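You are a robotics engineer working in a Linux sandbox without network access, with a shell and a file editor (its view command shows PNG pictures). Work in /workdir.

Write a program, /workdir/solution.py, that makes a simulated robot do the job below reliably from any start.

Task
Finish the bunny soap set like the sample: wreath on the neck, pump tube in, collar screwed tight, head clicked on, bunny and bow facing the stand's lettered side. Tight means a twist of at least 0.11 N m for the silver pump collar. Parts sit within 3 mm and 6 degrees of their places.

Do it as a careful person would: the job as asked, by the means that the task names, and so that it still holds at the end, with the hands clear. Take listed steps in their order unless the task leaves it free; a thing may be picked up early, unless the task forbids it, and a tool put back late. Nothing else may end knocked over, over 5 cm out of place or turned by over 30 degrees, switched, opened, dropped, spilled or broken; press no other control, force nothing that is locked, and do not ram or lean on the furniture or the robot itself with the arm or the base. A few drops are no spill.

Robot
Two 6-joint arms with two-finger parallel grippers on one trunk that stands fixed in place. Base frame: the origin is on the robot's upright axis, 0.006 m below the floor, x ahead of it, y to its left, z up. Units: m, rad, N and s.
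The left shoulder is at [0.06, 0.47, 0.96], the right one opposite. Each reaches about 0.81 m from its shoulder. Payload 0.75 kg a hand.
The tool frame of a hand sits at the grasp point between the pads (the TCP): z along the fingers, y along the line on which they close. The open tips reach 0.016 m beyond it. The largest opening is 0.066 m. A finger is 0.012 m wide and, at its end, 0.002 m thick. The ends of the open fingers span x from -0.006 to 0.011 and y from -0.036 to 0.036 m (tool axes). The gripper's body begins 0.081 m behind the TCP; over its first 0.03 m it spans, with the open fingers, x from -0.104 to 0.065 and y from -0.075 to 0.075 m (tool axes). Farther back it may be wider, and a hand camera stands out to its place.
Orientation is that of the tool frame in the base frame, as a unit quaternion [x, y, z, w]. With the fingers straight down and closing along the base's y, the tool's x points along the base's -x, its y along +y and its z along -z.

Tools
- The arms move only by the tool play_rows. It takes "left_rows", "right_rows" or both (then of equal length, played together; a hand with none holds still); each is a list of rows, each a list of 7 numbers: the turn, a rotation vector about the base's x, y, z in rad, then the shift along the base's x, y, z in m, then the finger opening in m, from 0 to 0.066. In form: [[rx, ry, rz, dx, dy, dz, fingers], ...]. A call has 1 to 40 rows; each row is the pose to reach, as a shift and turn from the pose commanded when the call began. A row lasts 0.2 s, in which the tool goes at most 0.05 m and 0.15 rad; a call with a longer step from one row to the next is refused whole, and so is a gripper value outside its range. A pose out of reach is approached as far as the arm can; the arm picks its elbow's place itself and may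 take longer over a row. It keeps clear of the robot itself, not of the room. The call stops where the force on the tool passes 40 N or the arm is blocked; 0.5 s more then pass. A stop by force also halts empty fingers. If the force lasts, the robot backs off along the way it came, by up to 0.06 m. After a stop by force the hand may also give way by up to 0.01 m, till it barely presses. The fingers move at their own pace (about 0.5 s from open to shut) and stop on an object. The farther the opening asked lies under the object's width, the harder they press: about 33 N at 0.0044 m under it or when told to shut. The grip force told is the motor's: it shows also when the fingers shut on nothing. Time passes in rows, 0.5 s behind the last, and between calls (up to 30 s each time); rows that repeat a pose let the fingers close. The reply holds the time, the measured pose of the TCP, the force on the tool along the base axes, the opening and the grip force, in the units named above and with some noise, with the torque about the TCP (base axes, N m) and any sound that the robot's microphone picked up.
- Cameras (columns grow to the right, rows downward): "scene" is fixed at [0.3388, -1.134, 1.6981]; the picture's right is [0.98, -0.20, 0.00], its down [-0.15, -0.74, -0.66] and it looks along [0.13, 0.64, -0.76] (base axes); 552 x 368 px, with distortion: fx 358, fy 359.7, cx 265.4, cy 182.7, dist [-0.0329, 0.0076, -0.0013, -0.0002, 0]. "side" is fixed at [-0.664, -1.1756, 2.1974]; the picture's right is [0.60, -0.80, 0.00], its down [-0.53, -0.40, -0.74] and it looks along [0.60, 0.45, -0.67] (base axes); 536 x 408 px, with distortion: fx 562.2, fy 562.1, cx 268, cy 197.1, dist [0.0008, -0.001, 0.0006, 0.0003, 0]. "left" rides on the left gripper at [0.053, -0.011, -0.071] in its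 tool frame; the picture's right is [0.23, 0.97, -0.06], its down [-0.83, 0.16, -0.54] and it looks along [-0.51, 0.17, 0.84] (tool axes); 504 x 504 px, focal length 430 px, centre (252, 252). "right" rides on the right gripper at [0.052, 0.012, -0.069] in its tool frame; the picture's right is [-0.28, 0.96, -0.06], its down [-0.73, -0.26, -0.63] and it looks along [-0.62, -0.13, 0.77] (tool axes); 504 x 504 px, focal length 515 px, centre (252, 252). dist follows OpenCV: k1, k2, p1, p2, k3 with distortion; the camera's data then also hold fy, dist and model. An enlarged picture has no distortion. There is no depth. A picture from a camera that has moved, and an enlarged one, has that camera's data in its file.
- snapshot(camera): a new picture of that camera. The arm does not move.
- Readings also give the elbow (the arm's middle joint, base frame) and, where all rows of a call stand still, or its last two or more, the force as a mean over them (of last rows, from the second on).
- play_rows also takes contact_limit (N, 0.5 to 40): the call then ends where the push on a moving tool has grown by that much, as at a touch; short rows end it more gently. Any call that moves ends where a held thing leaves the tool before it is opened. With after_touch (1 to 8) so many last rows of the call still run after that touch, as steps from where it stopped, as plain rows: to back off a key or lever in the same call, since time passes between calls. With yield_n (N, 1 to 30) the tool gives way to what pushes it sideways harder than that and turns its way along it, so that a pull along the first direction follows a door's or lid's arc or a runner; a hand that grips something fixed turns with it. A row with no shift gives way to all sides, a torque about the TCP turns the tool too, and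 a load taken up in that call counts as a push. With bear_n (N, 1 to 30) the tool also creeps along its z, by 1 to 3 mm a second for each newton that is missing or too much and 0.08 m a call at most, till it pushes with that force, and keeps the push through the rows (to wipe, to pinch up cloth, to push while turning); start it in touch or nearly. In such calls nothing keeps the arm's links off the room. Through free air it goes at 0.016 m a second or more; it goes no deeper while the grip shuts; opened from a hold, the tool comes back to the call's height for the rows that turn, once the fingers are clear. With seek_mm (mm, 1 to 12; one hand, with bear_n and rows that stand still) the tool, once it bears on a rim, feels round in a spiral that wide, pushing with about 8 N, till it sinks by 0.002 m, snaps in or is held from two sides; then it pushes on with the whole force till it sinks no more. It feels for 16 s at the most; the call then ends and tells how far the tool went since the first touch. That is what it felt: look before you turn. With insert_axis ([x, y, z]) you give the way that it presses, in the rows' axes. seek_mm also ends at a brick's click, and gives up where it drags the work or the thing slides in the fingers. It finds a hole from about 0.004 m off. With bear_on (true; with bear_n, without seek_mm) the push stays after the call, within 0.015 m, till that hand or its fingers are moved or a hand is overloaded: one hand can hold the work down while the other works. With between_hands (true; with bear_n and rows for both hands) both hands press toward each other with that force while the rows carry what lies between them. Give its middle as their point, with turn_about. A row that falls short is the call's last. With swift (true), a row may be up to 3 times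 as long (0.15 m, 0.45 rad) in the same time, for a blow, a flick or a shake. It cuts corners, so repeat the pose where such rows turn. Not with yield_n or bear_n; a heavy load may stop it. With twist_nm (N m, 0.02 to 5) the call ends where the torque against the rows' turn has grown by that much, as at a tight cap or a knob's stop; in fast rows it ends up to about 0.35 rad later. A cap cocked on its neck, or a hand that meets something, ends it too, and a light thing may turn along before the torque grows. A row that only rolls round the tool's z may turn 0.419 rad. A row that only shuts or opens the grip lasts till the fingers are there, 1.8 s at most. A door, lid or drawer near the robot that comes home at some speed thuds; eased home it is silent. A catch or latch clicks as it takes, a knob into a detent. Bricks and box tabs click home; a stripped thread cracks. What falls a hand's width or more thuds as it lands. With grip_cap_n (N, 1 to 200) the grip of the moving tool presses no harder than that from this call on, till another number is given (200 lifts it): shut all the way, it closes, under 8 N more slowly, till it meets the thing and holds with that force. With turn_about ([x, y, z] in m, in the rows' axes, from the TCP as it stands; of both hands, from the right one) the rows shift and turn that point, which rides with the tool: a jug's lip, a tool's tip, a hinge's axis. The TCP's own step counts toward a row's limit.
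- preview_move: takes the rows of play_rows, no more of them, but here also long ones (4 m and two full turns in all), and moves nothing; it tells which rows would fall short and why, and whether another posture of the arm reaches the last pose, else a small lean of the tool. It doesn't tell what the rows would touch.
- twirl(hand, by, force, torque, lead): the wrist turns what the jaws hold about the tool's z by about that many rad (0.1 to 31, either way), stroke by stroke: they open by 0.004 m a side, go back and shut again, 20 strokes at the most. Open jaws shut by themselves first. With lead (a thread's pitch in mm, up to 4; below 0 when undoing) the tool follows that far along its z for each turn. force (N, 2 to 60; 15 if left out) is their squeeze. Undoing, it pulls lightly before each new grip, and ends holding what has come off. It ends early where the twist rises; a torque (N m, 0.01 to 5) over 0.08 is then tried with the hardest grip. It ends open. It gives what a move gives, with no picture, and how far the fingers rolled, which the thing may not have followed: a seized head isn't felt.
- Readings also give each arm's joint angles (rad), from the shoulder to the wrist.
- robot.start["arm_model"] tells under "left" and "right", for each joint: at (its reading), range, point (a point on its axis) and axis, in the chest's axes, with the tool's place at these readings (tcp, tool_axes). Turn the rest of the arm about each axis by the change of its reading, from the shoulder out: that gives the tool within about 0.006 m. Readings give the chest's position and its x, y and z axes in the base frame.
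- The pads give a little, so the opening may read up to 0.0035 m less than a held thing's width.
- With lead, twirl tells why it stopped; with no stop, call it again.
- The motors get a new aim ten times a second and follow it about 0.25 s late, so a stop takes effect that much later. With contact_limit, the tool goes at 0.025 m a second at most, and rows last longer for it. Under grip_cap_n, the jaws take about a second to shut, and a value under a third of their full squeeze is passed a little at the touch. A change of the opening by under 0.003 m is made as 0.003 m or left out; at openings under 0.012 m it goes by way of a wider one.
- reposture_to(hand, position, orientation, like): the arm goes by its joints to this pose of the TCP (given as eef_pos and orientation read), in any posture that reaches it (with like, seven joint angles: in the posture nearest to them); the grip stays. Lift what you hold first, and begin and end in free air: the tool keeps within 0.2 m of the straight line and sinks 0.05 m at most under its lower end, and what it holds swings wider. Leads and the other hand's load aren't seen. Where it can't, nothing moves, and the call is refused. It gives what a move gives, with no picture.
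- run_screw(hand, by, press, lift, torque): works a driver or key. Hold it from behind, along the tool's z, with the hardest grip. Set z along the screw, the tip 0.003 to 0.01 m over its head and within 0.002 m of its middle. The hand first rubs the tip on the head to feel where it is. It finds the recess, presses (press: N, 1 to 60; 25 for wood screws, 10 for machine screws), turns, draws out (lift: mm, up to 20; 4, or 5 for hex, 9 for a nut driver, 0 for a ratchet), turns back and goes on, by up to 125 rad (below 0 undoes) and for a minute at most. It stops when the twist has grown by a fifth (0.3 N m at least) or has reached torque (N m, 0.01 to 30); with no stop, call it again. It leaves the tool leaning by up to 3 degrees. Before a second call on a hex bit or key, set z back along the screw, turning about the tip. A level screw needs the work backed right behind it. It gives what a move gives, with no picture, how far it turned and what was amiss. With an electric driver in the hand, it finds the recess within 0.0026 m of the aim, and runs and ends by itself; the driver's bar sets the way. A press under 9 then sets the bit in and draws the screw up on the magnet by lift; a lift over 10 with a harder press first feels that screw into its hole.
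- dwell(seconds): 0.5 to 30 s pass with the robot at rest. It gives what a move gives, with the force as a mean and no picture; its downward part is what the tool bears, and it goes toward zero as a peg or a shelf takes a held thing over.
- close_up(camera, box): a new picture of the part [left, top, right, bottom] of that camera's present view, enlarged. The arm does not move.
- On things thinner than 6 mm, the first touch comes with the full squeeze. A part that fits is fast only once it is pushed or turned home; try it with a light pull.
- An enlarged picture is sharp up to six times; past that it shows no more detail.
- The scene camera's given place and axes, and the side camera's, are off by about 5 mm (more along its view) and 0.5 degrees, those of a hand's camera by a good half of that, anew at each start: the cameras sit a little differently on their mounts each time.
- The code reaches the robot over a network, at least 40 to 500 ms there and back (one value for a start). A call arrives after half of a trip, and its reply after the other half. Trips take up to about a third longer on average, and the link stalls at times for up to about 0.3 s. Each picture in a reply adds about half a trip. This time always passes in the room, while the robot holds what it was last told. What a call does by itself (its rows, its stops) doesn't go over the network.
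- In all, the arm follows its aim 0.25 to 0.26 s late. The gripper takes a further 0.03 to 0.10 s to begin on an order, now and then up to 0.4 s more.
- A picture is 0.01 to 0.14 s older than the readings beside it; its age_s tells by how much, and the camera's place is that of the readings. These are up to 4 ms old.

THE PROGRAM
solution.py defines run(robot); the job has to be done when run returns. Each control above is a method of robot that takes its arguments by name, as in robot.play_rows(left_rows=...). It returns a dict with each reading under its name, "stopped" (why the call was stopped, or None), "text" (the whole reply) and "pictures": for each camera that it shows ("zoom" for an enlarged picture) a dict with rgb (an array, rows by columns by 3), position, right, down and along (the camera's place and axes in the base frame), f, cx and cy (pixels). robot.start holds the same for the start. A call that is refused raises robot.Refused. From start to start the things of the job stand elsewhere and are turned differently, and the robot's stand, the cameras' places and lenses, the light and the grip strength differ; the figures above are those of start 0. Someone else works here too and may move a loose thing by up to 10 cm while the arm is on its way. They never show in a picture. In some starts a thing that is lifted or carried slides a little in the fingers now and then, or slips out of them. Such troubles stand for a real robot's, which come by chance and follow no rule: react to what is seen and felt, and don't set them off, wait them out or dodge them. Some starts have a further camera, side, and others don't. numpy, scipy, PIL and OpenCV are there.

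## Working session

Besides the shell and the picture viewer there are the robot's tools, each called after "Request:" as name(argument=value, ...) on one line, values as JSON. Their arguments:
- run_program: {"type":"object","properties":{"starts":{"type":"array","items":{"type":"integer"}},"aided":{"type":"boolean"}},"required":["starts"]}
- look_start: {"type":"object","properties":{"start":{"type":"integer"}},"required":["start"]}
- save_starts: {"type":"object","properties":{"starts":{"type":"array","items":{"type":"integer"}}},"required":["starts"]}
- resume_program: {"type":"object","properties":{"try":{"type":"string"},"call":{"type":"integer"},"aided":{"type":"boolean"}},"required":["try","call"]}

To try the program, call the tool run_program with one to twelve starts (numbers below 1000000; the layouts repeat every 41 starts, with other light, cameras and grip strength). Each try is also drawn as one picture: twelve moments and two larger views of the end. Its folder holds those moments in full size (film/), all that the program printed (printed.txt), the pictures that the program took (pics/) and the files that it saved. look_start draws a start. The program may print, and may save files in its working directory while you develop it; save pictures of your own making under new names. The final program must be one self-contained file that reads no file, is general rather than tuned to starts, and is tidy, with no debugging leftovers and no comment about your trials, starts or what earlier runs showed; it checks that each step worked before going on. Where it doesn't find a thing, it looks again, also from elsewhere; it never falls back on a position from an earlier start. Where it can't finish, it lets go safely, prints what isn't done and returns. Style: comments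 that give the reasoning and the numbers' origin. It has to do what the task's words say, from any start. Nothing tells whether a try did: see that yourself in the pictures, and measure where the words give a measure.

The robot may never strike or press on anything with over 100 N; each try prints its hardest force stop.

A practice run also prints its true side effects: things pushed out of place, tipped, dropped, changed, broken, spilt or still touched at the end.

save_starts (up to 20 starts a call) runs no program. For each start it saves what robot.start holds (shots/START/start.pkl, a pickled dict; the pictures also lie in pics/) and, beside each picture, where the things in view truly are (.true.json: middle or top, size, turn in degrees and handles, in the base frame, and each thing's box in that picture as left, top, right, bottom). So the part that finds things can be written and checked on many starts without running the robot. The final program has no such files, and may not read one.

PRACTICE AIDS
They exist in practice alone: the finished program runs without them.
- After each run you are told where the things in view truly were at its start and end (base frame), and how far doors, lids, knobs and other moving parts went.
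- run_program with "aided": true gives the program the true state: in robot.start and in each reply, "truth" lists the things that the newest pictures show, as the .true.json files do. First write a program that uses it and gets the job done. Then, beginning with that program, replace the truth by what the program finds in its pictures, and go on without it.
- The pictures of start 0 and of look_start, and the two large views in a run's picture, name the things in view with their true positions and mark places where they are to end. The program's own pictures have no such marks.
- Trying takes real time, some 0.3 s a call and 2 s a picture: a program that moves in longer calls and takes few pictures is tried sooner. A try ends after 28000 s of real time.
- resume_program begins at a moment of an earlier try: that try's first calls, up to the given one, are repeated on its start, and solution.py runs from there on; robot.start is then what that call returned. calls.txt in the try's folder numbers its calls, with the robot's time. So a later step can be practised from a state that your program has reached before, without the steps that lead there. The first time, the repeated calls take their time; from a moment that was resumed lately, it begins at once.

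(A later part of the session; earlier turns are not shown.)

```bash
cd /workdir && sed -n '151,2000p' runs/049_start66/dev.txt | grep -v "fit \(wreath\|tube\|collar\)" | grep -v " step " | awk '{k=$1" "$2" "$3; if ($2=="fit"){c[k]++; if(c[k]>2) next}; print}' | cut -c1-150 | head -260
```

```text
543 < bunny (<<run_path>.Picture object at 0x7f99d4bab2d0>) = None
544 . r [ 335.1 -351.5 1045.9] F -4 -2 -4 T 0.0 o 66.0 0  
545 . r [ 332.  -354.3 1042.9] F 2 -1 2 T -0.02 o 66.0 0  
546 . l [277.5  92.  889.1] F 0 0 2 T -0.15 o 66.0 0  
547 . l [277.2  91.3 886.3] F -1 3 1 T -0.15 o 66.0 0  
547 < view ([290.5  18.5 842.3] (bottle wreath tube collar bow head) 1.222 -1.309) = left
548 fit bottle 0.58 chi 1 0.2d 0.7mm
548 fit bow 0.60 chi 0 0.5d 0.0mm
548 fit head 0.27 chi 0 0.8d 0.2mm
548 fit bottle 0.58 chi 0 0.3d 0.7mm
548 fit bow 0.63 chi 0 0.5d 0.1mm
548 fit head 0.28 chi 0 0.4d 0.1mm
549 < bunny (<<run_path>.Picture object at 0x7f99d4bab6d0>) = 2.308
549 > inspect (bow  0.2618)
550 . l [280.9  48.7 977.4] F 2 -3 -2 T 0.06 o 66.0 0  
551 . l [279.5  49.9 975.1] F 2 -8 0 T 0.15 o 66.0 0  
551 < view ([289.9  18.4 899.9] (bottle wreath tube collar bow head) 0.2618 None) = left
552 fit bottle 0.54 chi 1 0.3d 0.4mm
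552 fit bow 0.29 chi 7 1.7d 4.2mm
552 fit head 0.59 chi 4 0.8d 0.9mm
552 fit bottle 0.60 chi 1 0.4d 1.7mm
552 fit bow 0.35 chi 8 3.5d 4.1mm
552 fit head 0.59 chi 1 0.6d 0.5mm
553 fit bow 0.30 chi 6 2.1d 3.7mm
553 fit bow 0.34 chi 7 13.0d 3.3mm
554 . l [278.   50.1 986.8] F 0 -2 -2 T 0.03 o 66.0 0  
555 . l [285.1  49.5 986. ] F 2 -6 -2 T 0.05 o 66.0 0  
556 . l [285.9  51.1 977.8] F -1 0 2 T 0.07 o 66.0 0  
556 < view ([291.4  18.7 899. ] (bottle wreath tube collar bow head) 0.2618 -1.571) = left
557 fit bottle 0.56 chi 1 0.4d 0.0mm
557 fit bow 0.70 chi 1 0.2d 0.3mm
557 fit head 0.57 chi 1 0.3d 0.2mm
557 fit bottle 0.63 chi 1 0.6d 1.4mm
557 fit bow 0.65 chi 0 0.1d 0.3mm
557 fit head 0.57 chi 2 0.9d 0.4mm
558 fit bow 0.73 chi 0 0.1d 0.0mm
558 fit bow 0.67 chi 0 0.2d 0.1mm
559 . l [ 327.   366.9 1040.6] F -3 1 -3 T -0.05 o 66.0 0  
560 . l [ 326.1  364.8 1041. ] F -2 0 -2 T -0.03 o 66.0 0  
561 . r [278.2  13.6 961.5] F -4 -12 -3 T 0.07 o 66.0 0  
562 . r [280.1  14.7 963.3] F 4 12 2 T -0.04 o 66.0 0  
562 < view ([291.3  18.3 899. ] (bottle wreath tube collar bow head) 0.2618 1.571) = right
563 fit bottle 0.39 chi 1 0.5d 0.5mm
563 fit bow 0.74 chi 1 0.3d 0.4mm
563 fit head 0.50 chi 1 0.3d 0.3mm
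563 fit bottle 0.44 chi 4 1.0d 4.0mm
563 fit bow 0.74 chi 2 0.5d 0.8mm
563 fit head 0.51 chi 1 0.3d 0.3mm
564 fit bow 0.76 chi 0 0.1d 0.1mm
564 fit bow 0.72 chi 0 0.5d 0.4mm
564 twist 129 left 270 0 82 25.5
564 > grasp (left bow left/h270/p0/t21.505047275587142/c25.5)
565 . l [ 326.1  364.8 1041. ] F 0 0 -2 T 0.01 o 30.9 0  
566 . r [ 330.3 -356.  1045.7] F 2 2 -2 T 0.04 o 66.0 0  
567 . r [ 330.9 -353.4 1040.5] F -4 -1 -2 T 0.01 o 66.0 0  
568 . l [291.8  25.2 970.3] F -4 8 -2 T 0.01 o 30.9 0  
569 . l [292.7  23.4 971.3] F -4 8 -1 T 0.03 o 30.9 0  
570 fit bow 0.51 chi 0 0.3d 0.2mm
570 fit bow 0.55 chi 0 0.3d 0.2mm
571 . l [293.1  22.5 959.2] F 1 -1 2 T -0.05 o 30.9 0  
572 . l [290.8  21.6 950.6] F 1 0 3 T 0.0 o 30.9 0  
573 fit bow 0.52 chi 0 0.1d 0.0mm
573 fit bow 0.52 chi 0 0.1d 0.1mm
574 . l [290.1  21.1 948.9] F 0 -1 2 T 0.03 o 30.9 0  
575 . l [289.7  22.9 947.2] F -3 5 -2 T 0.05 o 30.9 0  
576 . l [291.   23.7 946.6] F -4 6 0 T 0.01 o 30.9 0  
577 . l [292.1  22.8 946.6] F -3 6 0 T -0.01 o 30.9 0  
577 trim 1.6 4 0.3 q3 1.14
578 . l [294.   21.  942.4] F 1 -3 2 T 0.0 o 30.9 0  
579 . l [292.4  23.7 932.6] F 3 -7 1 T -0.02 o 30.9 0  
580 . l [292.3  22.6 927.7] F 2 -1 1 T 0.02 o 30.9 0  
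581 . l [291.7  22.2 920.6] F -1 3 1 T -0.01 o 30.9 0  
582 . l [292.7  23.  914.4] F 1 -2 3 T -0.02 o 30.9 0  
583 . l [291.6  22.1 907.2] F 1 -1 2 T -0.01 o 30.9 0  
583 < sink ([291.5  15.6 907.4]) = -0.0001796
584 . l [291.5  22.3 906.6] F -2 3 1 T 0.0 o 24.1 7 {'grip_cap_n': 6} 
585 . l [291.5  22.3 906.6] F -2 3 1 T -0.01 o 24.1 7 {'grip_cap_n': 8} 
586 . l [291.3  22.4 908.7] F -2 3 0 T 0.04 o 24.1 7  
587 fit bow 0.33 chi 0 0.5d 0.6mm
587 fit bow 0.47 chi 5 7.6d 5.6mm
588 . l [295.3  15.3 911.1] F -5 9 -1 T -0.06 o 24.1 7  
589 fit bow 0.38 chi 6 1.3d 0.8mm
589 fit bow 0.40 chi 8 13.6d 6.8mm
590 . l [298.4  16.  910.2] F -1 2 1 T -0.05 o 24.1 7  
591 fit bow 0.36 chi 20 3.0d 1.4mm
591 fit bow 0.58 chi 2 2.2d 3.7mm
592 . l [301.8  19.6 907.6] F 5 -9 4 T -0.07 o 24.1 7  
593 fit bow 0.54 chi 1 1.5d 0.6mm
593 fit bow 0.56 chi 4 12.0d 1.7mm
594 . l [304.   22.7 907.6] F 6 -9 4 T -0.07 o 24.1 6  
595 fit bow 0.57 chi 1 1.1d 0.2mm
595 fit bow 0.59 chi 3 10.7d 1.9mm
596 . l [303.6  27.6 907.3] F 5 -8 5 T -0.06 o 24.1 7  
597 fit bow 0.49 chi 4 1.7d 0.7mm
597 fit bow 0.55 chi 1 7.2d 2.5mm
598 . l [303.6  30.  907.2] F 5 -7 5 T -0.04 o 24.1 7  
599 fit bow 0.45 chi 6 1.8d 0.9mm
599 fit bow 0.57 chi 2 7.6d 3.3mm
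600 . l [301.9  30.7 907.7] F 4 -7 5 T -0.04 o 24.1 7  
600 > release (left bottle)
601 . l [301.9  30.5 907.9] F 4 -6 8 T -0.05 o 30.9 0  
602 . l [302.1  31.1 948.2] F 2 -1 -5 T 0.01 o 31.1 0  
603 fit bow 0.13 chi 23 4.4d 4.9mm
603 fit head 0.19 chi 15 0.7d 6.0mm
603 fit bow 0.17 chi 26 15.1d 15.4mm
603 fit head 0.19 chi 15 0.7d 6.0mm
603 > inspect (bow  0.2618)
604 . l [301.1  32.4 985.1] F 2 -1 -5 T 0.04 o 31.1 0  
605 ! l [319.1  27.5 986.6] F 9 -8 0 T -0.16 o 31.1 0  {'heard': 'thud'}
606 . l [318.   26.4 987.3] F 4 -4 0 T -0.04 o 31.1 0  
607 . l [317.2  26.5 986.9] F 3 -4 -1 T -0.04 o 66.0 0  
607 < view ([290.8  19.  903.7] (bottle wreath tube collar bow head) 0.2618 None) = left
608 fit bottle 0.05 chi 3 0.3d 2.9mm
608 fit bow 0.04 chi 7 5.1d 4.3mm
608 fit head 0.09 chi 10 0.9d 5.4mm
608 fit bottle 0.05 chi 1 0.2d 4.1mm
608 fit bow 0.13 chi 20 6.5d 24.3mm
608 fit head 0.11 chi 4 1.0d 8.3mm
608 > recover (the bottle is not to be seen where it should be)
609 . r [ 331.2 -353.2 1051.6] F -2 -1 -3 T 0.0 o 66.0 0  
610 . l [ 317.    26.8 1058.1] F -8 8 -3 T 0.14 o 66.0 0  
611 . l [ 322.2  362.8 1043.3] F 4 -2 2 T 0.03 o 66.0 0  
612 . l [ 326.4  364.7 1039.8] F -4 2 -1 T 0.0 o 66.0 0  
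613 . r [ 246.8  -38.7 1079.8] F -4 -10 -6 T 0.01 o 66.0 0  
614 . r [ 245.8  -39.  1080.7] F 5 11 5 T 0.0 o 66.0 0  
614 < view ([287.2  22.6 841.5] (sample stand bottle fallen bottle holder tube wreath soap bow collar head) 0.3491) = right
618 fit sample 0.74 chi 1 0.1d 0.6mm
618 fit other 0.86 chi 2 0.2d 1.1mm
618 fit holder 0.74 chi 1 0.2d 0.4mm
618 fit soap 0.83 chi 0 0.1d 0.1mm
618 fit bow 0.06 chi 6 5.7d 4.3mm
618 fit head 0.02 chi 2 0.3d 2.6mm
618 seek bottle False [290.7  18.5 753.8] 134
618 seek fallen bottle True [273.3 -93.7 753.8] -146
618 < choose (fallen bottle [545.9 265. ] None) = (right/h0/p0/t285/c0.0 [280.  30.])
618 > grasp (right fallen bottle right/h0/p0/t285/c0.0)
619 . r [ 245.8  -39.  1080.7] F 5 10 5 T 0.04 o 66.0 0  
620 . r [ 259.4 -102.3  855. ] F 1 1 2 T -0.05 o 66.0 0  
621 . r [266.6 -91.8 854.5] F -3 -5 1 T 0.0 o 66.0 0  
622 fit fallen bottle 0.68 chi 7 0.3d 1.6mm
622 fit fallen bottle 0.69 chi 0 0.2d 2.0mm
623 . r [268.9 -88.6 842.4] F 1 2 2 T 0.01 o 66.0 0  
624 . r [272.2 -90.9 834.8] F 2 0 2 T 0.01 o 66.0 0  
625 fit fallen bottle 0.73 chi 2 0.1d 0.3mm
625 fit fallen bottle 0.73 chi 0 0.1d 1.0mm
626 . r [270.7 -93.  832.2] F -2 -3 0 T 0.01 o 66.0 0  
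627 . r [269.7 -92.9 831.8] F -1 -2 2 T -0.03 o 66.0 0  
628 . r [270.1 -90.8 831.6] F 0 0 1 T 0.0 o 66.0 0  
628 trim 2.4 3 0.4 q3 1.75
629 . r [271.2 -89.  827.5] F 1 1 3 T 0.02 o 66.0 0  
630 . r [269.7 -90.  820.8] F 0 1 3 T 0.02 o 66.0 0  
631 . r [268.8 -91.1 812.8] F -1 -2 3 T 0.01 o 66.0 0  
632 . r [268.4 -90.8 805.7] F -1 -2 2 T 0.02 o 66.0 0  
633 . r [271.  -89.1 799.4] F 0 0 3 T -0.01 o 66.0 0  
634 . r [271.2 -91.2 792.8] F -1 -1 1 T -0.02 o 66.0 0  
635 . r [271.8 -92.6 787.2] F -2 -2 2 T -0.05 o 66.0 0  
635 < sink ([271.7 -95.1 788.4]) = -0.0001153
636 . r [271.1 -92.3 785.4] F -1 -2 1 T 0.02 o 57.1 7 {'grip_cap_n': 6} 
637 . r [271.2 -92.3 785.4] F -1 -2 2 T 0.01 o 56.8 32 {'grip_cap_n': 200} 
638 . r [270.4 -92.5 808.8] F 0 1 -6 T -0.06 o 56.8 31  
639 fit fallen bottle 0.73 chi 4 1.1d 1.7mm
639 fit fallen bottle 0.73 chi 0 0.7d 2.2mm
639 > place (right fallen bottle [280.  30.] 19)
640 . r [270.  -91.4 833. ] F 0 0 -6 T -0.01 o 56.8 32  
641 . r [321.6   7.3 838.5] F -5 -9 -1 T -0.02 o 56.8 31  
642 . r [277.8  34.2 837.5] F -2 -6 -1 T -0.02 o 56.8 31  
643 . r [275.8  31.7 816.8] F 0 3 2 T 0.02 o 56.8 31  
644 fit fallen bottle 0.64 chi 0 0.2d 0.2mm
644 fit fallen bottle 0.64 chi 0 1.6d 0.9mm
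645 . r [275.6  30.2 798.9] F -2 -4 0 T -0.04 o 56.8 32  
646 . r [278.7  33.8 798.1] F -1 0 2 T -0.06 o 56.8 32  
647 fit fallen bottle 0.62 chi 3 1.1d 0.5mm
647 fit fallen bottle 0.62 chi 0 1.8d 1.6mm
647 trim 2.5 0 2.5 q3 1.15
648 . r [278.2  33.1 791.8] F 0 2 2 T 0.01 o 56.8 31  
649 . r [278.2  32.3 788.3] F -4 -5 4 T 0.05 o 56.8 32  
650 . r [278.2  32.4 788.3] F -4 -11 6 T 0.09 o 56.8 32  
651 . r [278.4  32.4 788.2] F -4 -11 8 T 0.09 o 56.8 31  
652 . r [278.4  32.4 788.2] F -2 -6 7 T 0.04 o 56.8 32  
652 < sink ([280.9  27.1 787.4]) = 0.000902
653 . r [278.5  32.8 788.2] F 1 2 9 T 0.08 o 56.8 31  
654 . r [278.5  32.8 788.2] F 2 5 8 T 0.09 o 56.8 32  
655 . r [278.3  32.6 788.2] F -2 -4 5 T 0.08 o 56.8 31  
656 . r [278.2  32.6 788.3] F -2 -4 3 T 0.02 o 56.8 32  
657 . r [278.7  32.7 788.1] F 1 6 10 T 0.0 o 56.8 31  
658 . r [278.5  32.6 788.6] F -3 -6 7 T 0.01 o 56.8 32  
658 < sink ([280.9  27.1 787.4]) = 0.0007972
658 > release (right None)
659 . r [278.4  32.5 787.8] F -2 -4 2 T 0.01 o 63.8 0  
660 . r [279.5  32.9 839.2] F 0 2 -3 T 0.02 o 63.8 0  
661 fit fallen bottle 0.62 chi 0 0.7d 0.4mm
661 fit fallen bottle 0.68 chi 2 5.2d 3.0mm
661 < choose (fallen bottle [545.9 265. ] None) = (left/h0/p-12/t0/c0.2 [545.9 265. ])
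661 > grasp (left fallen bottle left/h0/p-12/t0/c0.2)
662 . l [ 326.6  364.7 1039.9] F -4 2 -1 T 0.01 o 66.0 0  
663 . r [ 275.5   25.9 1052.1] F -4 -9 -4 T 0.03 o 63.8 0  
664 . r [ 298.5 -363.1 1011.9] F -4 -2 -2 T 0.0 o 63.8 0  
665 . r [ 333.6 -353.8 1039.5] F -5 -2 -3 T -0.06 o 63.8 0  
666 . l [284.3  34.7 854.1] F -3 7 0 T 0.04 o 66.0 0  
667 . l [282.7  32.2 856. ] F -1 4 -1 T -0.02 o 66.0 0  
668 fit fallen bottle 0.63 chi 1 0.6d 0.5mm
668 fit fallen bottle 0.63 chi 0 0.7d 0.7mm
669 . l [281.6  32.1 846.8] F 0 -2 2 T 0.02 o 66.0 0  
670 . l [281.8  31.8 837.8] F 0 -1 2 T -0.02 o 66.0 0  
671 fit fallen bottle 0.65 chi 0 0.4d 0.4mm
671 fit fallen bottle 0.65 chi 0 0.8d 0.6mm
671 trim 0.4 0 0.4 q3 1.25
672 . l [280.3  32.3 829. ] F 0 1 2 T 0.01 o 66.0 0  
673 . l [282.6  30.8 822.5] F -1 -1 2 T -0.01 o 66.0 0  
674 . l [282.3  31.5 816.6] F 0 -1 3 T 0.06 o 66.0 0  
675 . l [281.1  33.8 806.1] F -4 7 2 T 0.01 o 66.0 0  
676 . l [283.5  32.  801.1] F 0 2 2 T 0.01 o 66.0 0  
677 . l [284.1  31.  794.7] F 0 0 3 T 0.0 o 66.0 0  
678 . l [282.7  31.8 790.7] F 0 -1 2 T 0.05 o 66.0 0  
678 < sink ([282.   25.9 790.5]) = 0.0002339
679 . l [281.8  33.7 788. ] F 0 -1 2 T 0.01 o 57.3 7 {'grip_cap_n': 6} 
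680 . l [281.8  33.7 788. ] F 2 -1 3 T -0.01 o 56.8 31 {'grip_cap_n': 200} 
681 . l [281.5  35.  810.1] F 1 -2 -6 T 0.03 o 56.8 31  
682 fit fallen bottle 0.54 chi 0 0.9d 0.2mm
682 fit fallen bottle 0.53 chi 0 1.9d 1.1mm
682 > place (left fallen bottle [545.9 265. ] 0)
683 . l [281.3  35.1 865.9] F 1 -2 -6 T 0.02 o 56.8 31  
684 . l [518.5 257.3 869.3] F 0 0 1 T -0.02 o 56.8 31  
685 . l [517.4 258.7 866.5] F 0 -2 1 T 0.18 o 56.8 32  
686 fit fallen bottle 0.59 chi 0 0.5d 0.3mm
686 fit fallen bottle 0.59 chi 0 0.1d 0.1mm
687 . l [519.4 259.5 861.1] F -8 4 13 T -0.08 o 56.8 32  
688 . l [522.6 261.  860.4] F -11 7 27 T 0.04 o 57.0 32  
689 fit fallen bottle 0.54 chi 4 2.1d 0.3mm
689 fit fallen bottle 0.57 chi 0 4.2d 1.4mm
690 . l [521.8 261.9 860.1] F -6 5 26 T -0.15 o 56.8 32  
691 . l [520.2 262.2 859.8] F -3 2 22 T -0.18 o 57.0 32  
692 . l [515.9 257.6 858.8] F -4 4 21 T -0.1 o 57.0 32  
693 . l [514.2 255.3 858.3] F -7 3 21 T 0.0 o 57.0 31  
694 . l [514.3 255.2 858.3] F -7 -1 20 T 0.18 o 57.0 31  
695 . l [514.7 255.  858.3] F -6 -1 19 T 0.28 o 57.0 32  
695 trim 5.5 6 6.2 q3 1.72
696 . l [514.9 255.1 858.1] F -7 0 21 T 0.04 o 57.0 32  
696 < sink ([517.8 249.1 836.3]) = 0.02282
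697 . l [511.5 268.  852.2] F 2 -5 -5 T 0.07 o 57.0 31  
698 . l [519.5 260.7 852.3] F -6 3 10 T -0.03 o 57.0 32  
699 fit fallen bottle 0.46 chi 2 1.6d 0.3mm
699 fit fallen bottle 0.63 chi 4 7.3d 4.5mm
700 . l [517.7 261.  852.4] F -3 3 2 T -0.15 o 57.0 32  
701 . l [513.8 258.9 854.5] F -2 3 0 T -0.08 o 57.0 31  
701 trim 6.4 2 1.2 q3 1.73
702 . l [513.3 257.  851.7] F -4 4 6 T -0.04 o 57.0 31  
703 . l [514.5 256.2 850.6] F -6 5 11 T -0.04 o 57.0 31  
704 . l [515.  255.9 850.8] F -2 2 3 T -0.06 o 57.0 32  
704 < sink ([514.3 246.2 831.6]) = 0.01947
705 . l [513.4 258.1 865.5] F 4 -4 -8 T 0.03 o 57.0 32  
706 . l [514.8 256.  853.6] F -3 2 3 T 0.2 o 57.0 32  
707 . l [518.8 258.6 849.9] F -5 6 15 T -0.09 o 57.0 32  
708 fit fallen bottle 0.52 chi 8 1.1d 1.1mm
708 fit fallen bottle 0.56 chi 1 1.9d 3.2mm
709 . l [511.1 253.8 840.3] F 0 0 2 T 0.04 o 57.0 31  
710 . l [511.4 253.8 841.5] F -1 0 2 T -0.04 o 57.0 32  
711 . l [511.7 256.1 844.1] F -1 1 1 T -0.11 o 57.0 32  
711 trim 6.0 3 1.4 q3 1.70
712 . l [513.1 257.7 838.3] F -2 0 1 T 0.04 o 57.0 32  
```

```bash
cd /workdir; cat tr.py; python3 tr.py runs/049_start66 560 610 bottle bow 2>&1 | head -60; cat src/g_plan.py
```

```text
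# tr.py run from to names...: true poses whenever they change
import pickle,sys,numpy as np
d=pickle.load(open(sys.argv[1]+'/log.pkl','rb'));T={}
for k,r in enumerate([d['start']]+[l[2] for l in d['log']]):
    for t in r.get('truth') or []:
        n=t['name'].split()[-1]
        if t['name'] in('soap dispenser bottle','paint bottle') or n not in sys.argv[4:]: continue
        v=np.r_[np.array(t['centre'][:2])*1e3,t['foot_top_z'][0]*1e3,t['yaw'],t['tilt']]
        if n not in T or abs(v-T[n]).max()>1.5:
            T[n]=v
            if int(sys.argv[2])<=k<=int(sys.argv[3]): print(k,n,*v.round().astype(int),end='; ')
print()



# ----------------------------------------------------------------------------------------------
# Choosing grasps, places and viewpoints
# ----------------------------------------------------------------------------------------------

HEADINGS = np.arange(24) * 15 * DEG
PITCHES = np.arange(-4, 6) * 12 * DEG  # the hand leans toward its camera (+) or away from it
ALL_ROUND = range(24)
HARD = 200  # the grip_cap_n that lifts the cap

# Height of the fingers' ends and of what they pass on the way down (nominal mm), squeeze (N), and the
# width between the pads for each of the HEADINGS at which loops and spout are out of the way.
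Grip = namedtuple('Grip', 'tips top force widths')
GRIPS = {
    'wreath': Grip(1, 12, 8, dict.fromkeys(ALL_ROUND, 58.4)),
    'tube': Grip(5, 37, 12, dict.fromkeys(ALL_ROUND, 14.8)),
    'collar': Grip(5, 16, 15, dict.fromkeys(ALL_ROUND, 33.3)),
    'bow': Grip(2, 14, 8, {6: 23, 18: 23, 0: 29.3, 12: 29.3}),
    'head': Grip(5, 18, 15, dict.fromkeys((23, 0, 1, 11, 12, 13), 22)),
    'soap': Grip(10, 20, 6, {0: 35.4, 12: 35.4, 6: 50, 18: 50}),
    'bottle': Grip(116.5, NECK_TOP, 30, dict.fromkeys(ALL_ROUND, 25.2)),
    'fallen bottle': Grip(18, 58, HARD, {0: 55}),
}
STOPOVER = 3  # the cost of setting a part down on its way
LEEWAY = 3.5 * MM  # between an open finger and the part
OPEN_HAND = hand_points(WIDEST)

# Heights over its place (nominal mm) at which a part is about to meet a rim, 5 mm before it does,
# and how well it has to be centred there (mm).
GATES = {'wreath': [(27, .4)], 'tube': [(122, 1.5), (36, .5)], 'collar': [(49, 1.5), (13, .4)],
         'bow': [(38, 1.5), (16, .4)], 'head': [(11, .3)], 'soap': [(12, .4)], 'bottle': [(11, .4)]}

# Where a part is to go: on what, at which pose (a function, as the belief keeps improving), and
# by which of the HEADINGS it may be turned from that.
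Target = namedtuple('Target', 'onto at turns')
Move = namedtuple('Move', 'cost side heading pitch turn')


def leaning(heading, pitch):
    return about_z(heading) @ about_y(-pitch) @ DOWN


def beyond_reach(places, side):
    """How far places lie beyond where that arm works at ease with its fingers straight down."""
    return np.maximum(norm((places - SHOULDER[side])[:, :2], axis=1) - .53, 0)


def likeliest(places, doubt):
    """Eight places that lie well apart, those of least doubt first."""
    places = places[np.argsort(doubt)]
    for _ in range(8):
        if len(places):
            yield places[0]
            places = places[norm(places - places[0], axis=1) > .025]


class Planner:
    """Rates the ways to do a step. A cost of 1 is about as bad as a hand that leans by 30 degrees."""

    def __init__(self, belief, eyes, arms):
        self.belief, self.eyes, self.arms = belief, eyes, arms
        self.failed = []  # (part, Move) that did not work out
        self.handle = 'bottle'  # the topmost part that is fast on the bottle

    def grip(self, name):
        if name == 'bow' and self.belief.parent['head']:
            return GRIPS[name]._replace(top=39)  # the fingers pass the head too
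        if name != 'bottle' or self.handle == 'bottle':
            return GRIPS[name]
        grip, height = GRIPS[self.handle], SEATS[self.handle][1][2]
        return grip._replace(tips=grip.tips + height, top=max(grip.top + height, 163), force=HARD)

    def width(self, name, heading):
        return self.grip(name).widths[heading] * self.belief.mm

    def opening(self, name, heading=0):
        return min(self.width(name, heading) + 2 * LEEWAY, WIDEST)

    def lift(self, name):
        """How high over its place a part is taken before and after it is carried."""
        return .028 if name in BOTTLES else max(GATES[name][0][0] * self.belief.mm + .01, self.gate(name) + .02)

    def gate(self, name):
        """How far over their grasp the fingers are 5 mm clear of the part."""
        return (self.grip(name).top - self.grip(name).tips) * self.belief.mm + 5 * MM

    def grasp(self, name, heading, pitch):
        """The tool's pose in the part's axes: the middle of the pads' ends on the part's axis."""
        G = leaning(HEADINGS[heading], PITCHES[pitch]) @ pose(-np.array([3.2, 0, 14]) * MM)
        lowest = moved(G, np.array(finger(1, 0, 16)) * MM)[:, 2].min()
        middle = -3.1 if name == 'bow' and heading in (0, 12) else 0  # between ring and knot
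        return pose(np.array([0, middle, self.grip(name).tips]) * self.belief.mm - UP * lowest) @ G

    def side_hold(self, place, heading):
        """Round the belly. Any lower, and the camera would sweep the table; any higher or steeper,
        and the bracket would be in the way of the hand that screws."""
        return pose(place) @ self.belief.up(BELLY_GRIP) @ leaning(heading, 80 * DEG) @ pose((-.0032, 0, -.012))

    def strain(self, obstacles, poses, points, bent=1):
        """The cost of working between these poses: of little room, and of joints near their ends."""
        qs = [self.arms[obstacles.side].reaches(T, bent=bent) for T in poses]
        if any(q is None for q in qs) or np.ptp(qs, axis=0).max() > 1.5:
            return np.inf
        gaps = np.min([obstacles.gaps(T, q, points) for T, q in zip(poses, qs)], 0)
        angles = np.array(qs) * [1, 1, 1, 1, bent, 1]
        near_end = np.maximum(1 - np.minimum(angles - LOWEST, HIGHEST - angles).min(0) / .25, 0)
        near_end[2] += max(1.05 - angles[:, 2].min(), 0) * 2  # a nearly straight elbow moves in jerks
        return np.sum(8 * np.exp(-gaps / (4 * MM))) + np.sum(near_end ** 2) if gaps.min() > -MM else np.inf

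    def costs(self, name, T, turns=(0,), hand=hand_points):
        """Of each turn, arm, heading and pitch, with the part at the pose T and turned so."""
        costs, known = np.full((len(turns), 2, len(HEADINGS), len(PITCHES)), np.inf), {}
        for k, side in enumerate(SIGN):
            obstacles = Obstacles(self.belief, side, self.belief.family(name), alone=True)
            for (n, turn), (heading, width) in itertools.product(enumerate(turns), self.grip(name).widths.items()):
                alike = side, (turn + heading) % len(HEADINGS), width
                if alike not in known:
                    points = hand(self.opening(name, heading))
                    tools = [T @ about_z(HEADINGS[turn]) @ self.grasp(name, heading, pitch)
                             for pitch in range(len(PITCHES))]
                    known[alike] = [self.strain(obstacles, [A, raised(A, self.lift(name))], points) for A in tools]
                costs[n, k, heading] = known[alike]
        return costs

    def costs_held(self, name, T, turns, held):
        """The same for a part that a hand holds already, as it truly lies in the fingers."""
        costs = np.full((len(turns), 2, len(HEADINGS), len(PITCHES)), np.inf)
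        obstacles = Obstacles(self.belief, held.side, alone=True)
        points = hand_points(self.opening(name, held.heading))
        tools = [T @ about_z(HEADINGS[turn]) @ self.belief.between(name, held.side) for turn in turns]
        costs[:, list(SIGN).index(held.side), held.heading, held.pitch] = [
            self.strain(obstacles, [A, raised(A, self.lift(name))], points) for A in tools]
        return costs

    def blindness(self, name):
        """The cost, by arm and pitch, of what lies under the fingers being out of the picture."""
        under = UP * (self.gate(name) + (.003 if name == 'bottle' else .012))
        points = TIPS + np.array([under @ about_y(-pitch)[:3, :3] for pitch in PITCHES])
        pixels = [self.eyes.frame(side, 0).pixels(moved(inv(self.belief.mount(side)), points)) for side in SIGN]
        return np.maximum(20 - np.min(pixels, -1), 0) / 30

    def detours(self, name, target):
        """The cost of a leaning hand going the long way round its load, since the wrist can't roll on."""
        def rolls(T, turn):
            return wrap(np.array([yaw_of(T) + HEADINGS[turn] + HEADINGS - self.arms[side].heading(T[:3, 3])
                                  for side in SIGN]))

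        far = [abs(rolls(target.at(), turn) - rolls(self.belief.where(name), 0)) > np.pi for turn in target.turns]
        return np.multiply.outer(far, 4 * abs(PITCHES))

    def carry(self, name, here, there, turns):
        """The best Move from the costs where the part is to the costs of the turns where it goes."""
        widths = np.array([self.grip(name).widths.get(heading, np.inf) for heading in ALL_ROUND])
        own = (PITCHES / (30 * DEG)) ** 2 + 2 * (widths > widths.min())[:, None]
        if name == 'bow':  # leaning toward the front, the fingers would crush the loops
            own[np.outer(np.sin(HEADINGS), PITCHES) > .01] = np.inf
        total = here + own + self.blindness(name)[:, None] + there
        for move in [move for part, move in self.failed if part == name]:
            total[:, list(SIGN).index(move.side), move.heading, move.pitch] += 3
        turn, side, heading, pitch = np.unravel_index(total.argmin(), total.shape)
        return Move(total.min(), list(SIGN)[side], heading, pitch, turns[turn])

    def on_table(self, place, yaw=0., turns=(0,)):
        return Target(None, lambda: pose((*place[:2], self.belief.table), (0, 0, yaw)), turns)

    def spots(self, name):
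        """Free places on the table for a part, and the room that it has at each."""
        belief = self.belief
        grid = np.mgrid[.2:.6:.01, -.4:.4:.01].reshape(2, -1).T
        places = np.c_[grid, np.full(len(grid), belief.table)]
        places = places[outside(ConvexHull(belief.ground), places) < -.01]
        obstacles = Obstacles(belief, 'left', belief.family(name))
        room = np.min([obstacles.distances(places + UP * height).min(0) for height in (.003, .04)], 0)
        room -= BULK[name][name == 'bottle'][3] * belief.mm
        return places[room > .005], room[room > .005]

    def choose(self, name, target, held=None):
        """The next Move toward a target, and where it ends: at the target, or on the table for the
        other hand or another grasp to take over. `held` is the Move with which a hand holds it."""
        belief = self.belief
        there = self.costs(name, target.at(), target.turns)
        if held:
            here = np.zeros_like(there[0])
            direct = self.costs_held(name, target.at(), target.turns, held) + STOPOVER * self.failed.count((name, held))
        else:
            here = self.costs(name, belief.where(name))[0]
            direct = there + self.detours(name, target)
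        move = self.carry(name, here, direct, target.turns)
        best = move.cost, move, target
        if move.cost > here.min() + there.min() + STOPOVER and name != 'tube':  # the tube doesn't stand by itself
            best = min([best, *self.stopovers(name, here, there, target.turns, held)], key=lambda option: option[0])
        if best[0] == np.inf:
            raise NoWay(f'no way to take the {name} to its place')
        return best[1:]

    def stopovers(self, name, here, there, turns, held):
        """The likeliest places for setting a part down on its way, as (cost, first Move, Target)."""
        belief = self.belief
        places, room = self.spots(name)
        sides = [list(SIGN)[costs.min((1, 2)).argmin()] for costs in (here, there.min(0))]
        far = [beyond_reach(places, side) for side in sides]
        doubt = sum(far) / .04 + 4 * np.exp(-room / .012) + norm(places - belief.where(name)[:3, 3], axis=1)
        obstacles = Obstacles(belief, 'left', belief.family(name))
        for place in likeliest(places, doubt):
            spot = self.costs(name, pose(place), ALL_ROUND)
            down = self.costs_held(name, pose(place), ALL_ROUND, held) if held else spot
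            for turn in ALL_ROUND:
                target = self.on_table(place, turns=(turn,))
                gap = obstacles.distances(moved(pose(place, UP * HEADINGS[turn]), bulk_points(name) * belief.mm)).min()
                first = self.carry(name, here, down[[turn]], target.turns)
                second = self.carry(name, spot[turn], there, turns)
                if gap > 4 * MM:
                    yield STOPOVER + first.cost + second.cost + 8 * np.exp(-gap / (4 * MM)), first, target

    def cost(self, name, target):
        try:
            return self.choose(name, target)[0].cost
        except NoWay:
            return np.inf

    def clearing(self, name, target, movable):
        """If the hands can hardly get at a part, or not at all at its place: which of the movable
        things should make way, and a Target for it."""
        belief, place = self.belief, self.belief.where(name)[:3, 3]

        def cost_with(other, T, goal):
            state = belief.save()
            belief.put(other, None, lambda: T)
            cost = self.cost(name, goal)
            belief.restore(state)
            return cost + STOPOVER * (3 if other == 'bottle' else 1)  # each move may break it

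        now, end = self.cost(name, target), target.at()
        if now < np.inf and self.costs(name, belief.where(name)).min() < STOPOVER:
            return None
        for other in sorted(movable, key=lambda other: norm(belief.where(other)[:3, 3] - place))[:3]:
            if cost_with(other, pose(UP * 2), target._replace(at=end.copy)) < now:  # if it were gone
                places, room = self.spots(other)
                way, *away = (norm(places - p, axis=1) for p in (belief.where(other)[:3, 3], place, end[:3, 3]))
                for spot in likeliest(places, np.exp(-room / .012) + 3 * np.exp(-np.min(away, 0) / .04) + way):
                    aside = self.on_table(spot, yaw_of(belief.where(other)))
                    if cost_with(other, aside.at(), target) + self.cost(other, aside) < now:
                        return other, aside
        return None

    def upright(self):
        """A Target at which the fallen bottle stands again, with room for the hand to draw back."""
        name, (places, room) = 'fallen bottle', self.spots('bottle')
        standing = inv(pose(LYING[:3, 3] * self.belief.mm, LYING[:3, :3]))
        doubt = np.exp(-room / .015) + 5 * np.min([beyond_reach(places, side) for side in SIGN], 0)
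        poses = [pose(place, UP * yaw) @ standing for place in likeliest(places, doubt) for yaw in HEADINGS]
        there = np.vstack([self.costs(name, T) + self.costs(name, T @ pose((.03, 0, .065))) for T in poses])
        here = np.minimum(self.costs(name, self.belief.where(name)), 5 * STOPOVER)  # or else after a stopover
        return Target(None, self.carry(name, here, there, poses).turn.copy, (0,))

    def twist(self, angle):
        """The Move that turns the bow farthest toward an angle, under the spout. Its turn is in rad."""
        def hand(opening):  # points so close that the spout can't pass between them
            edges = np.array([finger(side, opening, z) for side in (-1, 1) for z in range(-36, 0, 4)]) * MM
            return np.vstack([hand_points(opening), np.linspace(edges[:, :2], edges[:, 2:], 14).reshape(-1, 3)])

        turns = np.linspace(0, angle, int(abs(angle) / (12 * DEG)) + 2)
        costs = np.vstack([self.costs('bow', self.belief.where('bow') @ about_z(turn), hand=hand) for turn in turns])
        left = 12 * abs(angle - turns)[:, None, None, None]
        return self.carry('bow', 0, (np.maximum.accumulate(costs) + left)[1:], turns[1:])

    def overhead(self, obstacles, place, roll):
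        """The cost of working on the bottle at a place from straight above, the wrist rolled so."""
        T = pose(place) @ leaning(self.arms[obstacles.side].heading(place) - roll, 0)
        return self.strain(obstacles, [self.belief.up(z) @ T for z in (136, 205)], OPEN_HAND)

    def presser(self, usual):
        """The side and the wrist's roll for pressing the head: the usual ones, unless they are hard."""
        belief, place = self.belief, self.belief.where('bottle')[:3, 3]
        costs = {(side, roll): self.overhead(Obstacles(belief, side, belief.family('bottle'), alone=True), place, roll)
                 for side in SIGN for roll in (0, -1.6, 1.6)}
        return min(costs, key=lambda way: costs[way] + 2 * (way != (usual, 0)))

    def bench(self, side):
        """Where the bottle should stand for this hand to work on it from straight above while the
        other holds it, and from which heading that one comes. The place is None if it can stay."""
        belief = self.belief
        ignore = belief.family('bottle') + ['tube', 'collar']  # these will be on the bottle by then
        above, beside = (Obstacles(belief, s, ignore, alone=True) for s in (side, OTHER[side]))

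        def rated(place):
            cost = max(self.overhead(above, place, roll) for roll in (-2.4, -.8, .8, 2.4))
            headings = self.arms[OTHER[side]].heading(place) + np.arange(-5, 6) * .14
            if cost == np.inf:
                return cost, None
            holds = [self.side_hold(place, heading) for heading in headings]
            costs = [self.strain(beside, [T @ pose(-UP * d) for d in (0, .035, .07)], OPEN_HAND, -1) for T in holds]
            costs += abs(headings - headings.mean())
            return cost + costs.min(), headings[costs.argmin()]

        best = (*rated(belief.where('bottle')[:3, 3]), None)
        if best[0] > 4 and belief.parent['tube'] != 'bottle':
            for place, room in zip(*self.spots('bottle')):
                extra = 4 + 8 * np.exp(-room / (5 * MM))
                if extra < best[0]:
                    cost, heading = rated(place)
                    best = min(best, (cost + extra, heading, place), key=lambda option: option[0])
        if best[0] == np.inf:
            raise NoWay('no place where both hands can get at the bottle')
        return best[2], best[1]

    def viewpoints(self, point, ignore, slant, azimuth=None, distance=.17):
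        """(Arm, pose) from which a free hand's camera sees a point between its open fingers, the
        best first: looking `slant` away from straight down and, if given, toward `azimuth`."""
        options = []
        for arm in [arm for arm in self.arms.values() if not arm.load]:
            eye = self.belief.mount(arm.side)[:3, 3]
            ray = unit(TIPS - eye)
            obstacles = Obstacles(self.belief, arm.side, alone=not self.arms[OTHER[arm.side]].load)
            for heading, pitch, farther in itertools.product(HEADINGS, PITCHES, (1, 1.4, 2)):
                T = pose(point) @ leaning(heading, pitch) @ pose(-eye - ray * distance * farther)
                q, along = arm.reaches(T, bent=1), T[:3, :3] @ ray
                if q is not None:
                    toward = np.arctan2(along[1], along[0]) if azimuth is None else azimuth
                    cost = 4 * norm(along - leaning(toward, slant)[:3, 2]) + farther + .15 * norm(q - arm.q)
                    options.append((cost, arm, obstacles, T, q, moved(T, eye)))
        things = Obstacles(self.belief, 'left', ignore)
        for _, arm, obstacles, T, q, eye in sorted(options, key=lambda option: option[0]):
            sight = np.linspace(point, eye, 25)
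            past_hand = obstacles.other.query(sight)[0]  # the other hand may be at work right by the point
            if (things.distances(sight[4:]).min() > .012 and past_hand.min() > min(.035, .6 * past_hand[0])
                    and obstacles.gaps(T, q, OPEN_HAND).min() > .025 and moved(T, TIPS)[2] > self.belief.table + .04):
                yield arm, T
```

```bash
cd /workdir && python3 tr.py runs/049_start66 55 127 bottle bow 2>&1 | head -60; cat src/h_scout.py; grep -n "ground" src/*.py
```

```text
103 bow 291 18 889 6 0; 105 bottle 291 19 750 135 2; 105 bow 294 12 887 20 8; 107 bow 297 12 886 34 8; 109 bottle 292 17 750 148 2; 109 bow 299 16 886 49 4; 111 bottle 295 17 750 161 3; 111 bow 302 19 886 63 4; 113 bottle 297 18 749 174 4; 113 bow 301 23 886 78 4; 115 bottle 299 20 749 -175 4; 115 bow 302 25 886 89 5; 117 bow 300 26 886 88 7; 118 bottle 299 21 749 -175 6; 118 bow 301 29 886 89 6; 119 bottle 297 8 777 -175 8; 119 bow 305 19 915 73 8; 120 bottle 301 15 780 -175 3; 120 bow 305 20 917 73 3; 121 bottle 297 15 816 -175 5; 121 bow 304 21 953 73 5; 122 bottle 286 -83 741 121 91; 122 bow 214 -136 750 -57 91; 123 bow 212 -133 752 -56 91; 


# ----------------------------------------------------------------------------------------------
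# Finding things
# ----------------------------------------------------------------------------------------------

# In the order of the search (what is found hides and excludes its look-alikes): the mm to a pixel
# at which a thing is sought; the yaws to try, so close that its rim stays within a pixel; and the
# agreement that it needs, between what the thing itself gives and what the craft supplies do.
Search = namedtuple('Search', 'step yaws sure')
SEARCH = {
    'sample': Search(2.8, np.arange(0, 360, 6), .55),
    'stand': Search(2.5, np.arange(0, 360, 5), .64),
    'bottle': Search(2, [0], .55),
    'fallen bottle': Search(2.5, np.arange(0, 360, 5), .6),
    'holder': Search(2, np.arange(0, 90, 7.5), .58),
    'tube': Search(1.2, [0], .4),
    'wreath': Search(1.2, np.arange(0, 40, 5), .55),
    'soap': Search(1.7, np.arange(0, 180, 15), .65),
    'bow': Search(1.2, np.arange(0, 360, 10), .6),
    'collar': Search(1.2, [0], .57),
    'head': Search(1.2, np.arange(0, 360, 7.5), .6),
}
PERCHES = {None: 0, 'holder': HOLDER_TOP, 'stand': STAND_TOP}  # heights of what a loose part may be on
WORK_AREA = np.mgrid[.22:.61:.06, -.42:.49:.06].reshape(2, -1).T  # tiles of table that the arms reach
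# What to look at (x, y), how far from straight down and toward which azimuth. The first four views
# cover the work area; the others look behind the tall things.
STATIONS = [((.4, -.22), 25, 0), ((.4, -.04), 25, 10), ((.4, .1), 25, -10), ((.4, .28), 25, 0),
            ((.46, .18), 15, -90), ((.36, .05), 30, -80), ((.46, -.12), 15, 90), ((.42, .08), 35, 80),
            ((.32, -.2), 10, 0), ((.32, .28), 10, 0), ((.42, .3), 15, 90), ((.42, -.3), 15, -90)]


class Scout:
    """Moves the hand cameras about and finds things on the table."""

    def __init__(self, belief, eyes, arms, planner):
        self.belief, self.eyes, self.arms, self.planner = belief, eyes, arms, planner
        self.missing = set(SEARCH) - {'fallen bottle'}
        self.hints = []  # places to look at first
        self.toppled = False  # the bottle was last seen lying
        self.dropped = set()  # these may have landed on the stand
        self.seen = {side: set() for side in SIGN}  # by each hand's camera

    def go(self, arm, T):
        """The other hand makes way first, unless it is at work."""
        other = self.arms[OTHER[arm.side]]
        if not other.load:
            other.park()
        arm.bend_wrist(1)
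        arm.travel(T)

    def view(self, point, ignore, slant, azimuth=None, distance=.17):
        """Brings a camera to where it sees a point well. Returns its side."""
        for arm, T in itertools.islice(self.planner.viewpoints(point, ignore, slant, azimuth, distance), 0, 25, 5):
            try:
                self.go(arm, T)
            except NoWay:
                continue
            if arm.opening < WIDEST:
                arm.fingers(WIDEST)
            return arm.side
        raise NoWay('no camera gets a view')

    def find_fingers(self, arm):
        """Nearly shut, the fingers can't be mistaken; wide apart, they tell their distance best, but
        their cut-outs may pass for their rims. So they open by steps, each leaving less doubt (mm)."""
        state = self.belief.save()
        scores = []
        for opening, doubt in ((.012, 3), (.03, 1), (.048, .4), (WIDEST, 0)):
            arm.fingers(opening)
            scores.append(self.eyes.measure_fingers(self.eyes.take(arm.side)))
            self.belief.loosen(arm.side + ' mount', spread(0, 0, doubt / 3, doubt))
        if np.count_nonzero(scores) < 3:
            self.belief.restore(state)
        else:
            self.seen[arm.side].add('fingers')

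    def scan(self, picture, name):
        """Lays a thing's outline on every place of the table in view: (agreement, pose) of the best
        place for each tile and yaw."""
        belief, step = self.belief, SEARCH[name].step
        yaws = max((SEARCH[part].yaws for part in belief.family(name)), key=len)
        shape = self.eyes.shape(name, whole=True)
        to_camera = inv(belief.camera(picture.posture))
        perches = ['holder'] if name == 'tube' else [None, 'stand'] if name in self.dropped else [None]
        obstacles = {perch: Obstacles(belief, 'left', set(SEARCH) - {perch} if perch else belief.family(name))
                     for perch in perches}
        offsets = np.mgrid[-30:30:step, -30:30:step, :1].reshape(3, -1).T * MM
        found, outlines = [], {}
        for perch, (x, y) in itertools.product(perches, WORK_AREA):
            middle = np.array([x, y, belief.table + PERCHES[perch] * belief.mm])
            gaps = obstacles[perch].distances(middle + offsets + UP * .002).min(0)
            places = middle + offsets[gaps < .03 if perch else gaps > .005]
            places = places[picture.shows(picture.pixels(moved(to_camera, places + UP * shape.top / 2 * belief.mm)))]
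            if not len(places):
                continue
            reduced = picture.reduced(moved(to_camera, middle)[2] / picture.f / (step * MM))
            shifts = (places - middle) @ to_camera[:3, :3].T
            for yaw in yaws:
                sighting = Sighting(shape, to_camera @ pose(middle, UP * yaw * DEG), belief.mm)
                aspect = tuple(np.round(unit(inv(sighting.T)[:3, 3]) * 6))  # the same rim shows within 10 degrees
                if aspect not in outlines:
                    outline = sighting.outline(200 if name in ('sample', 'tube') else 90)
                    outlines[aspect] = [column[outline[0][:, 2] >= 0] for column in outline]
                points, _, weights = outlines[aspect]
                normals = sighting.project(reduced, outlines[aspect])[1]
                scores = reduced.agreements(moved(sighting.T, points * belief.mm), shifts, normals, weights)
                found.append((scores.max(), pose(places[scores.argmax()], UP * yaw * DEG)))
        return found

    def confirm(self, picture, name):
        """Measures a thing if it shows beyond doubt, and returns the agreement. A short piece of
        outline fits nearly anywhere, so it counts for less. With each part that rides on the thing,
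        the whole lines up a little less well, and has fewer look-alikes."""
        state = self.belief.save()
        score = self.eyes.measure(picture, name, whole=True) * min(self.eyes.share(picture, name) / .8, 1)
        if score < SEARCH[name].sure - .03 * len(self.belief.riders(name)):
            self.belief.restore(state)
            return 0
        return score

    def note(self, picture, name):
        if self.confirm(picture, name):
            self.seen[picture.posture.side].add(name)

    def suppose(self, name, T, picture):
        """Puts a thing where a picture suggests: on that line of sight, wherever the camera truly is."""
        belief, middle = self.belief, SHAPES[name].middle * [1, 1, name != 'tube']
        ray = moved(inv(belief.camera(picture.posture)) @ T, middle * belief.mm)
        level = round((T[2, 3] - belief.table) / belief.mm)

        def at():
            camera = belief.camera(picture.posture)
            along, height = camera[:3, :3] @ ray, belief.table + (level + middle[2]) * belief.mm
            place = camera[:3, 3] + along * (height - camera[2, 3]) / along[2]
            return pose(place, T[:3, :3]) @ pose(-middle * belief.mm)

        belief.put(name, None, at, spread(3, 5, 4, 3) if level else spread(0, 5, 4, 0))  # on a perch it may lean

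    def trial(self, name, T, picture):
        state = self.belief.save()
        self.suppose(name, T, picture)
        score = self.confirm(picture, name)
        self.belief.restore(state)
        return score

    def seek(self, name, pictures, scans):
        """Tries the best places of a scan in earnest. True if the thing is at one of them."""
        places = [(T, picture) for picture in scans
                  for _, T in sorted(self.scan(picture, name), key=lambda found: -found[0])[:5]]
        scores = [self.trial(name, *place) for place in places]
        if not any(scores):
            return False
        T, best = places[np.argmax(scores)]
        if name == 'stand':  # only its recesses tell one end from the other
            T = max(T, T @ about_z(np.pi), key=lambda S: self.trial(name, S, best))
        self.suppose(name, T, best)
        for picture in sorted(pictures, key=lambda picture: picture is not best):
            self.note(picture, name)
        return True

    def found(self, name):
        belief = self.belief
        belief.ground = np.vstack([belief.ground, moved(belief.where(name), bulk_points(name) * belief.mm)[:, :2]])
        self.missing -= BOTTLES if name in BOTTLES else {name}
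        if name in BOTTLES:
            self.toppled = name != 'bottle'
            belief.forget(*BOTTLES - {name})
        if name == 'holder':  # the tube is in it
            self.hints.append((belief.where(name) @ belief.up(HOLDER_TOP))[:3, 3])

    def lose(self, name):
        """Till it is found, the arms keep clear of where it was."""
        self.missing |= BOTTLES if name in BOTTLES else {name}
        self.hints.append(moved(self.belief.where(name), self.eyes.shape(name, whole=True).middle * self.belief.mm))

    def tour(self):
        """Brings a camera to one place after another, and yields its side."""
        for place, slant, azimuth in STATIONS:
            hinted = True
            while hinted:
                hinted = bool(self.hints)
                try:
                    if hinted:
                        yield self.view(self.hints.pop(), list(SEARCH), 20 * DEG, distance=.35)
                    else:
                        yield self.view(np.r_[place, self.belief.table], list(SEARCH), slant * DEG, azimuth * DEG, .42)
                except NoWay:
                    continue

    def find(self):
        """Looks about till all things are found, and each camera has seen its fingers and a thing
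        that the other has seen: that ties the arms' errors together. At first nothing is decided on
        fewer than the four views that cover the work area, so that each thing can outdo its look-alikes."""
        tour, pictures, fresh = self.tour(), [], []
        while self.missing or not self.seen['left'] & self.seen['right'] > {'fingers'}:
            side = next(tour, None)
            if side is None:
                raise Trouble('not found: ' + ', '.join(self.missing or ['how the cameras sit']))
            if 'fingers' not in self.seen[side]:
                self.find_fingers(self.arms[side])
            picture = self.eyes.mosaic(side)
            for name in [name for name in SEARCH if name not in self.missing]:
                self.note(picture, name)
            pictures = pictures[-4:] + [picture]
            fresh.append(picture)
            if len(pictures) < 4 and 'sample' in self.missing:
                continue
            for name in SEARCH:
                if name in self.missing and self.seek(name, pictures, fresh):
                    self.found(name)
            fresh = []
        self.hints = []
src/d_belief.py:27:        self.ground = np.zeros((0, 2))  # outlines where parts have stood: between them is free table
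src/f_motion.py:69:        self.known = ConvexHull(np.vstack([belief.ground, [(0, -.6), (0, .6), (.18, -.5), (.18, .5)]]))
src/g_plan.py:172:        places = places[outside(ConvexHull(belief.ground), places) < -.01]
src/h_scout.py:164:        belief.ground = np.vstack([belief.ground, moved(belief.where(name), bulk_points(name) * belief.mm)[:, :2]])
```

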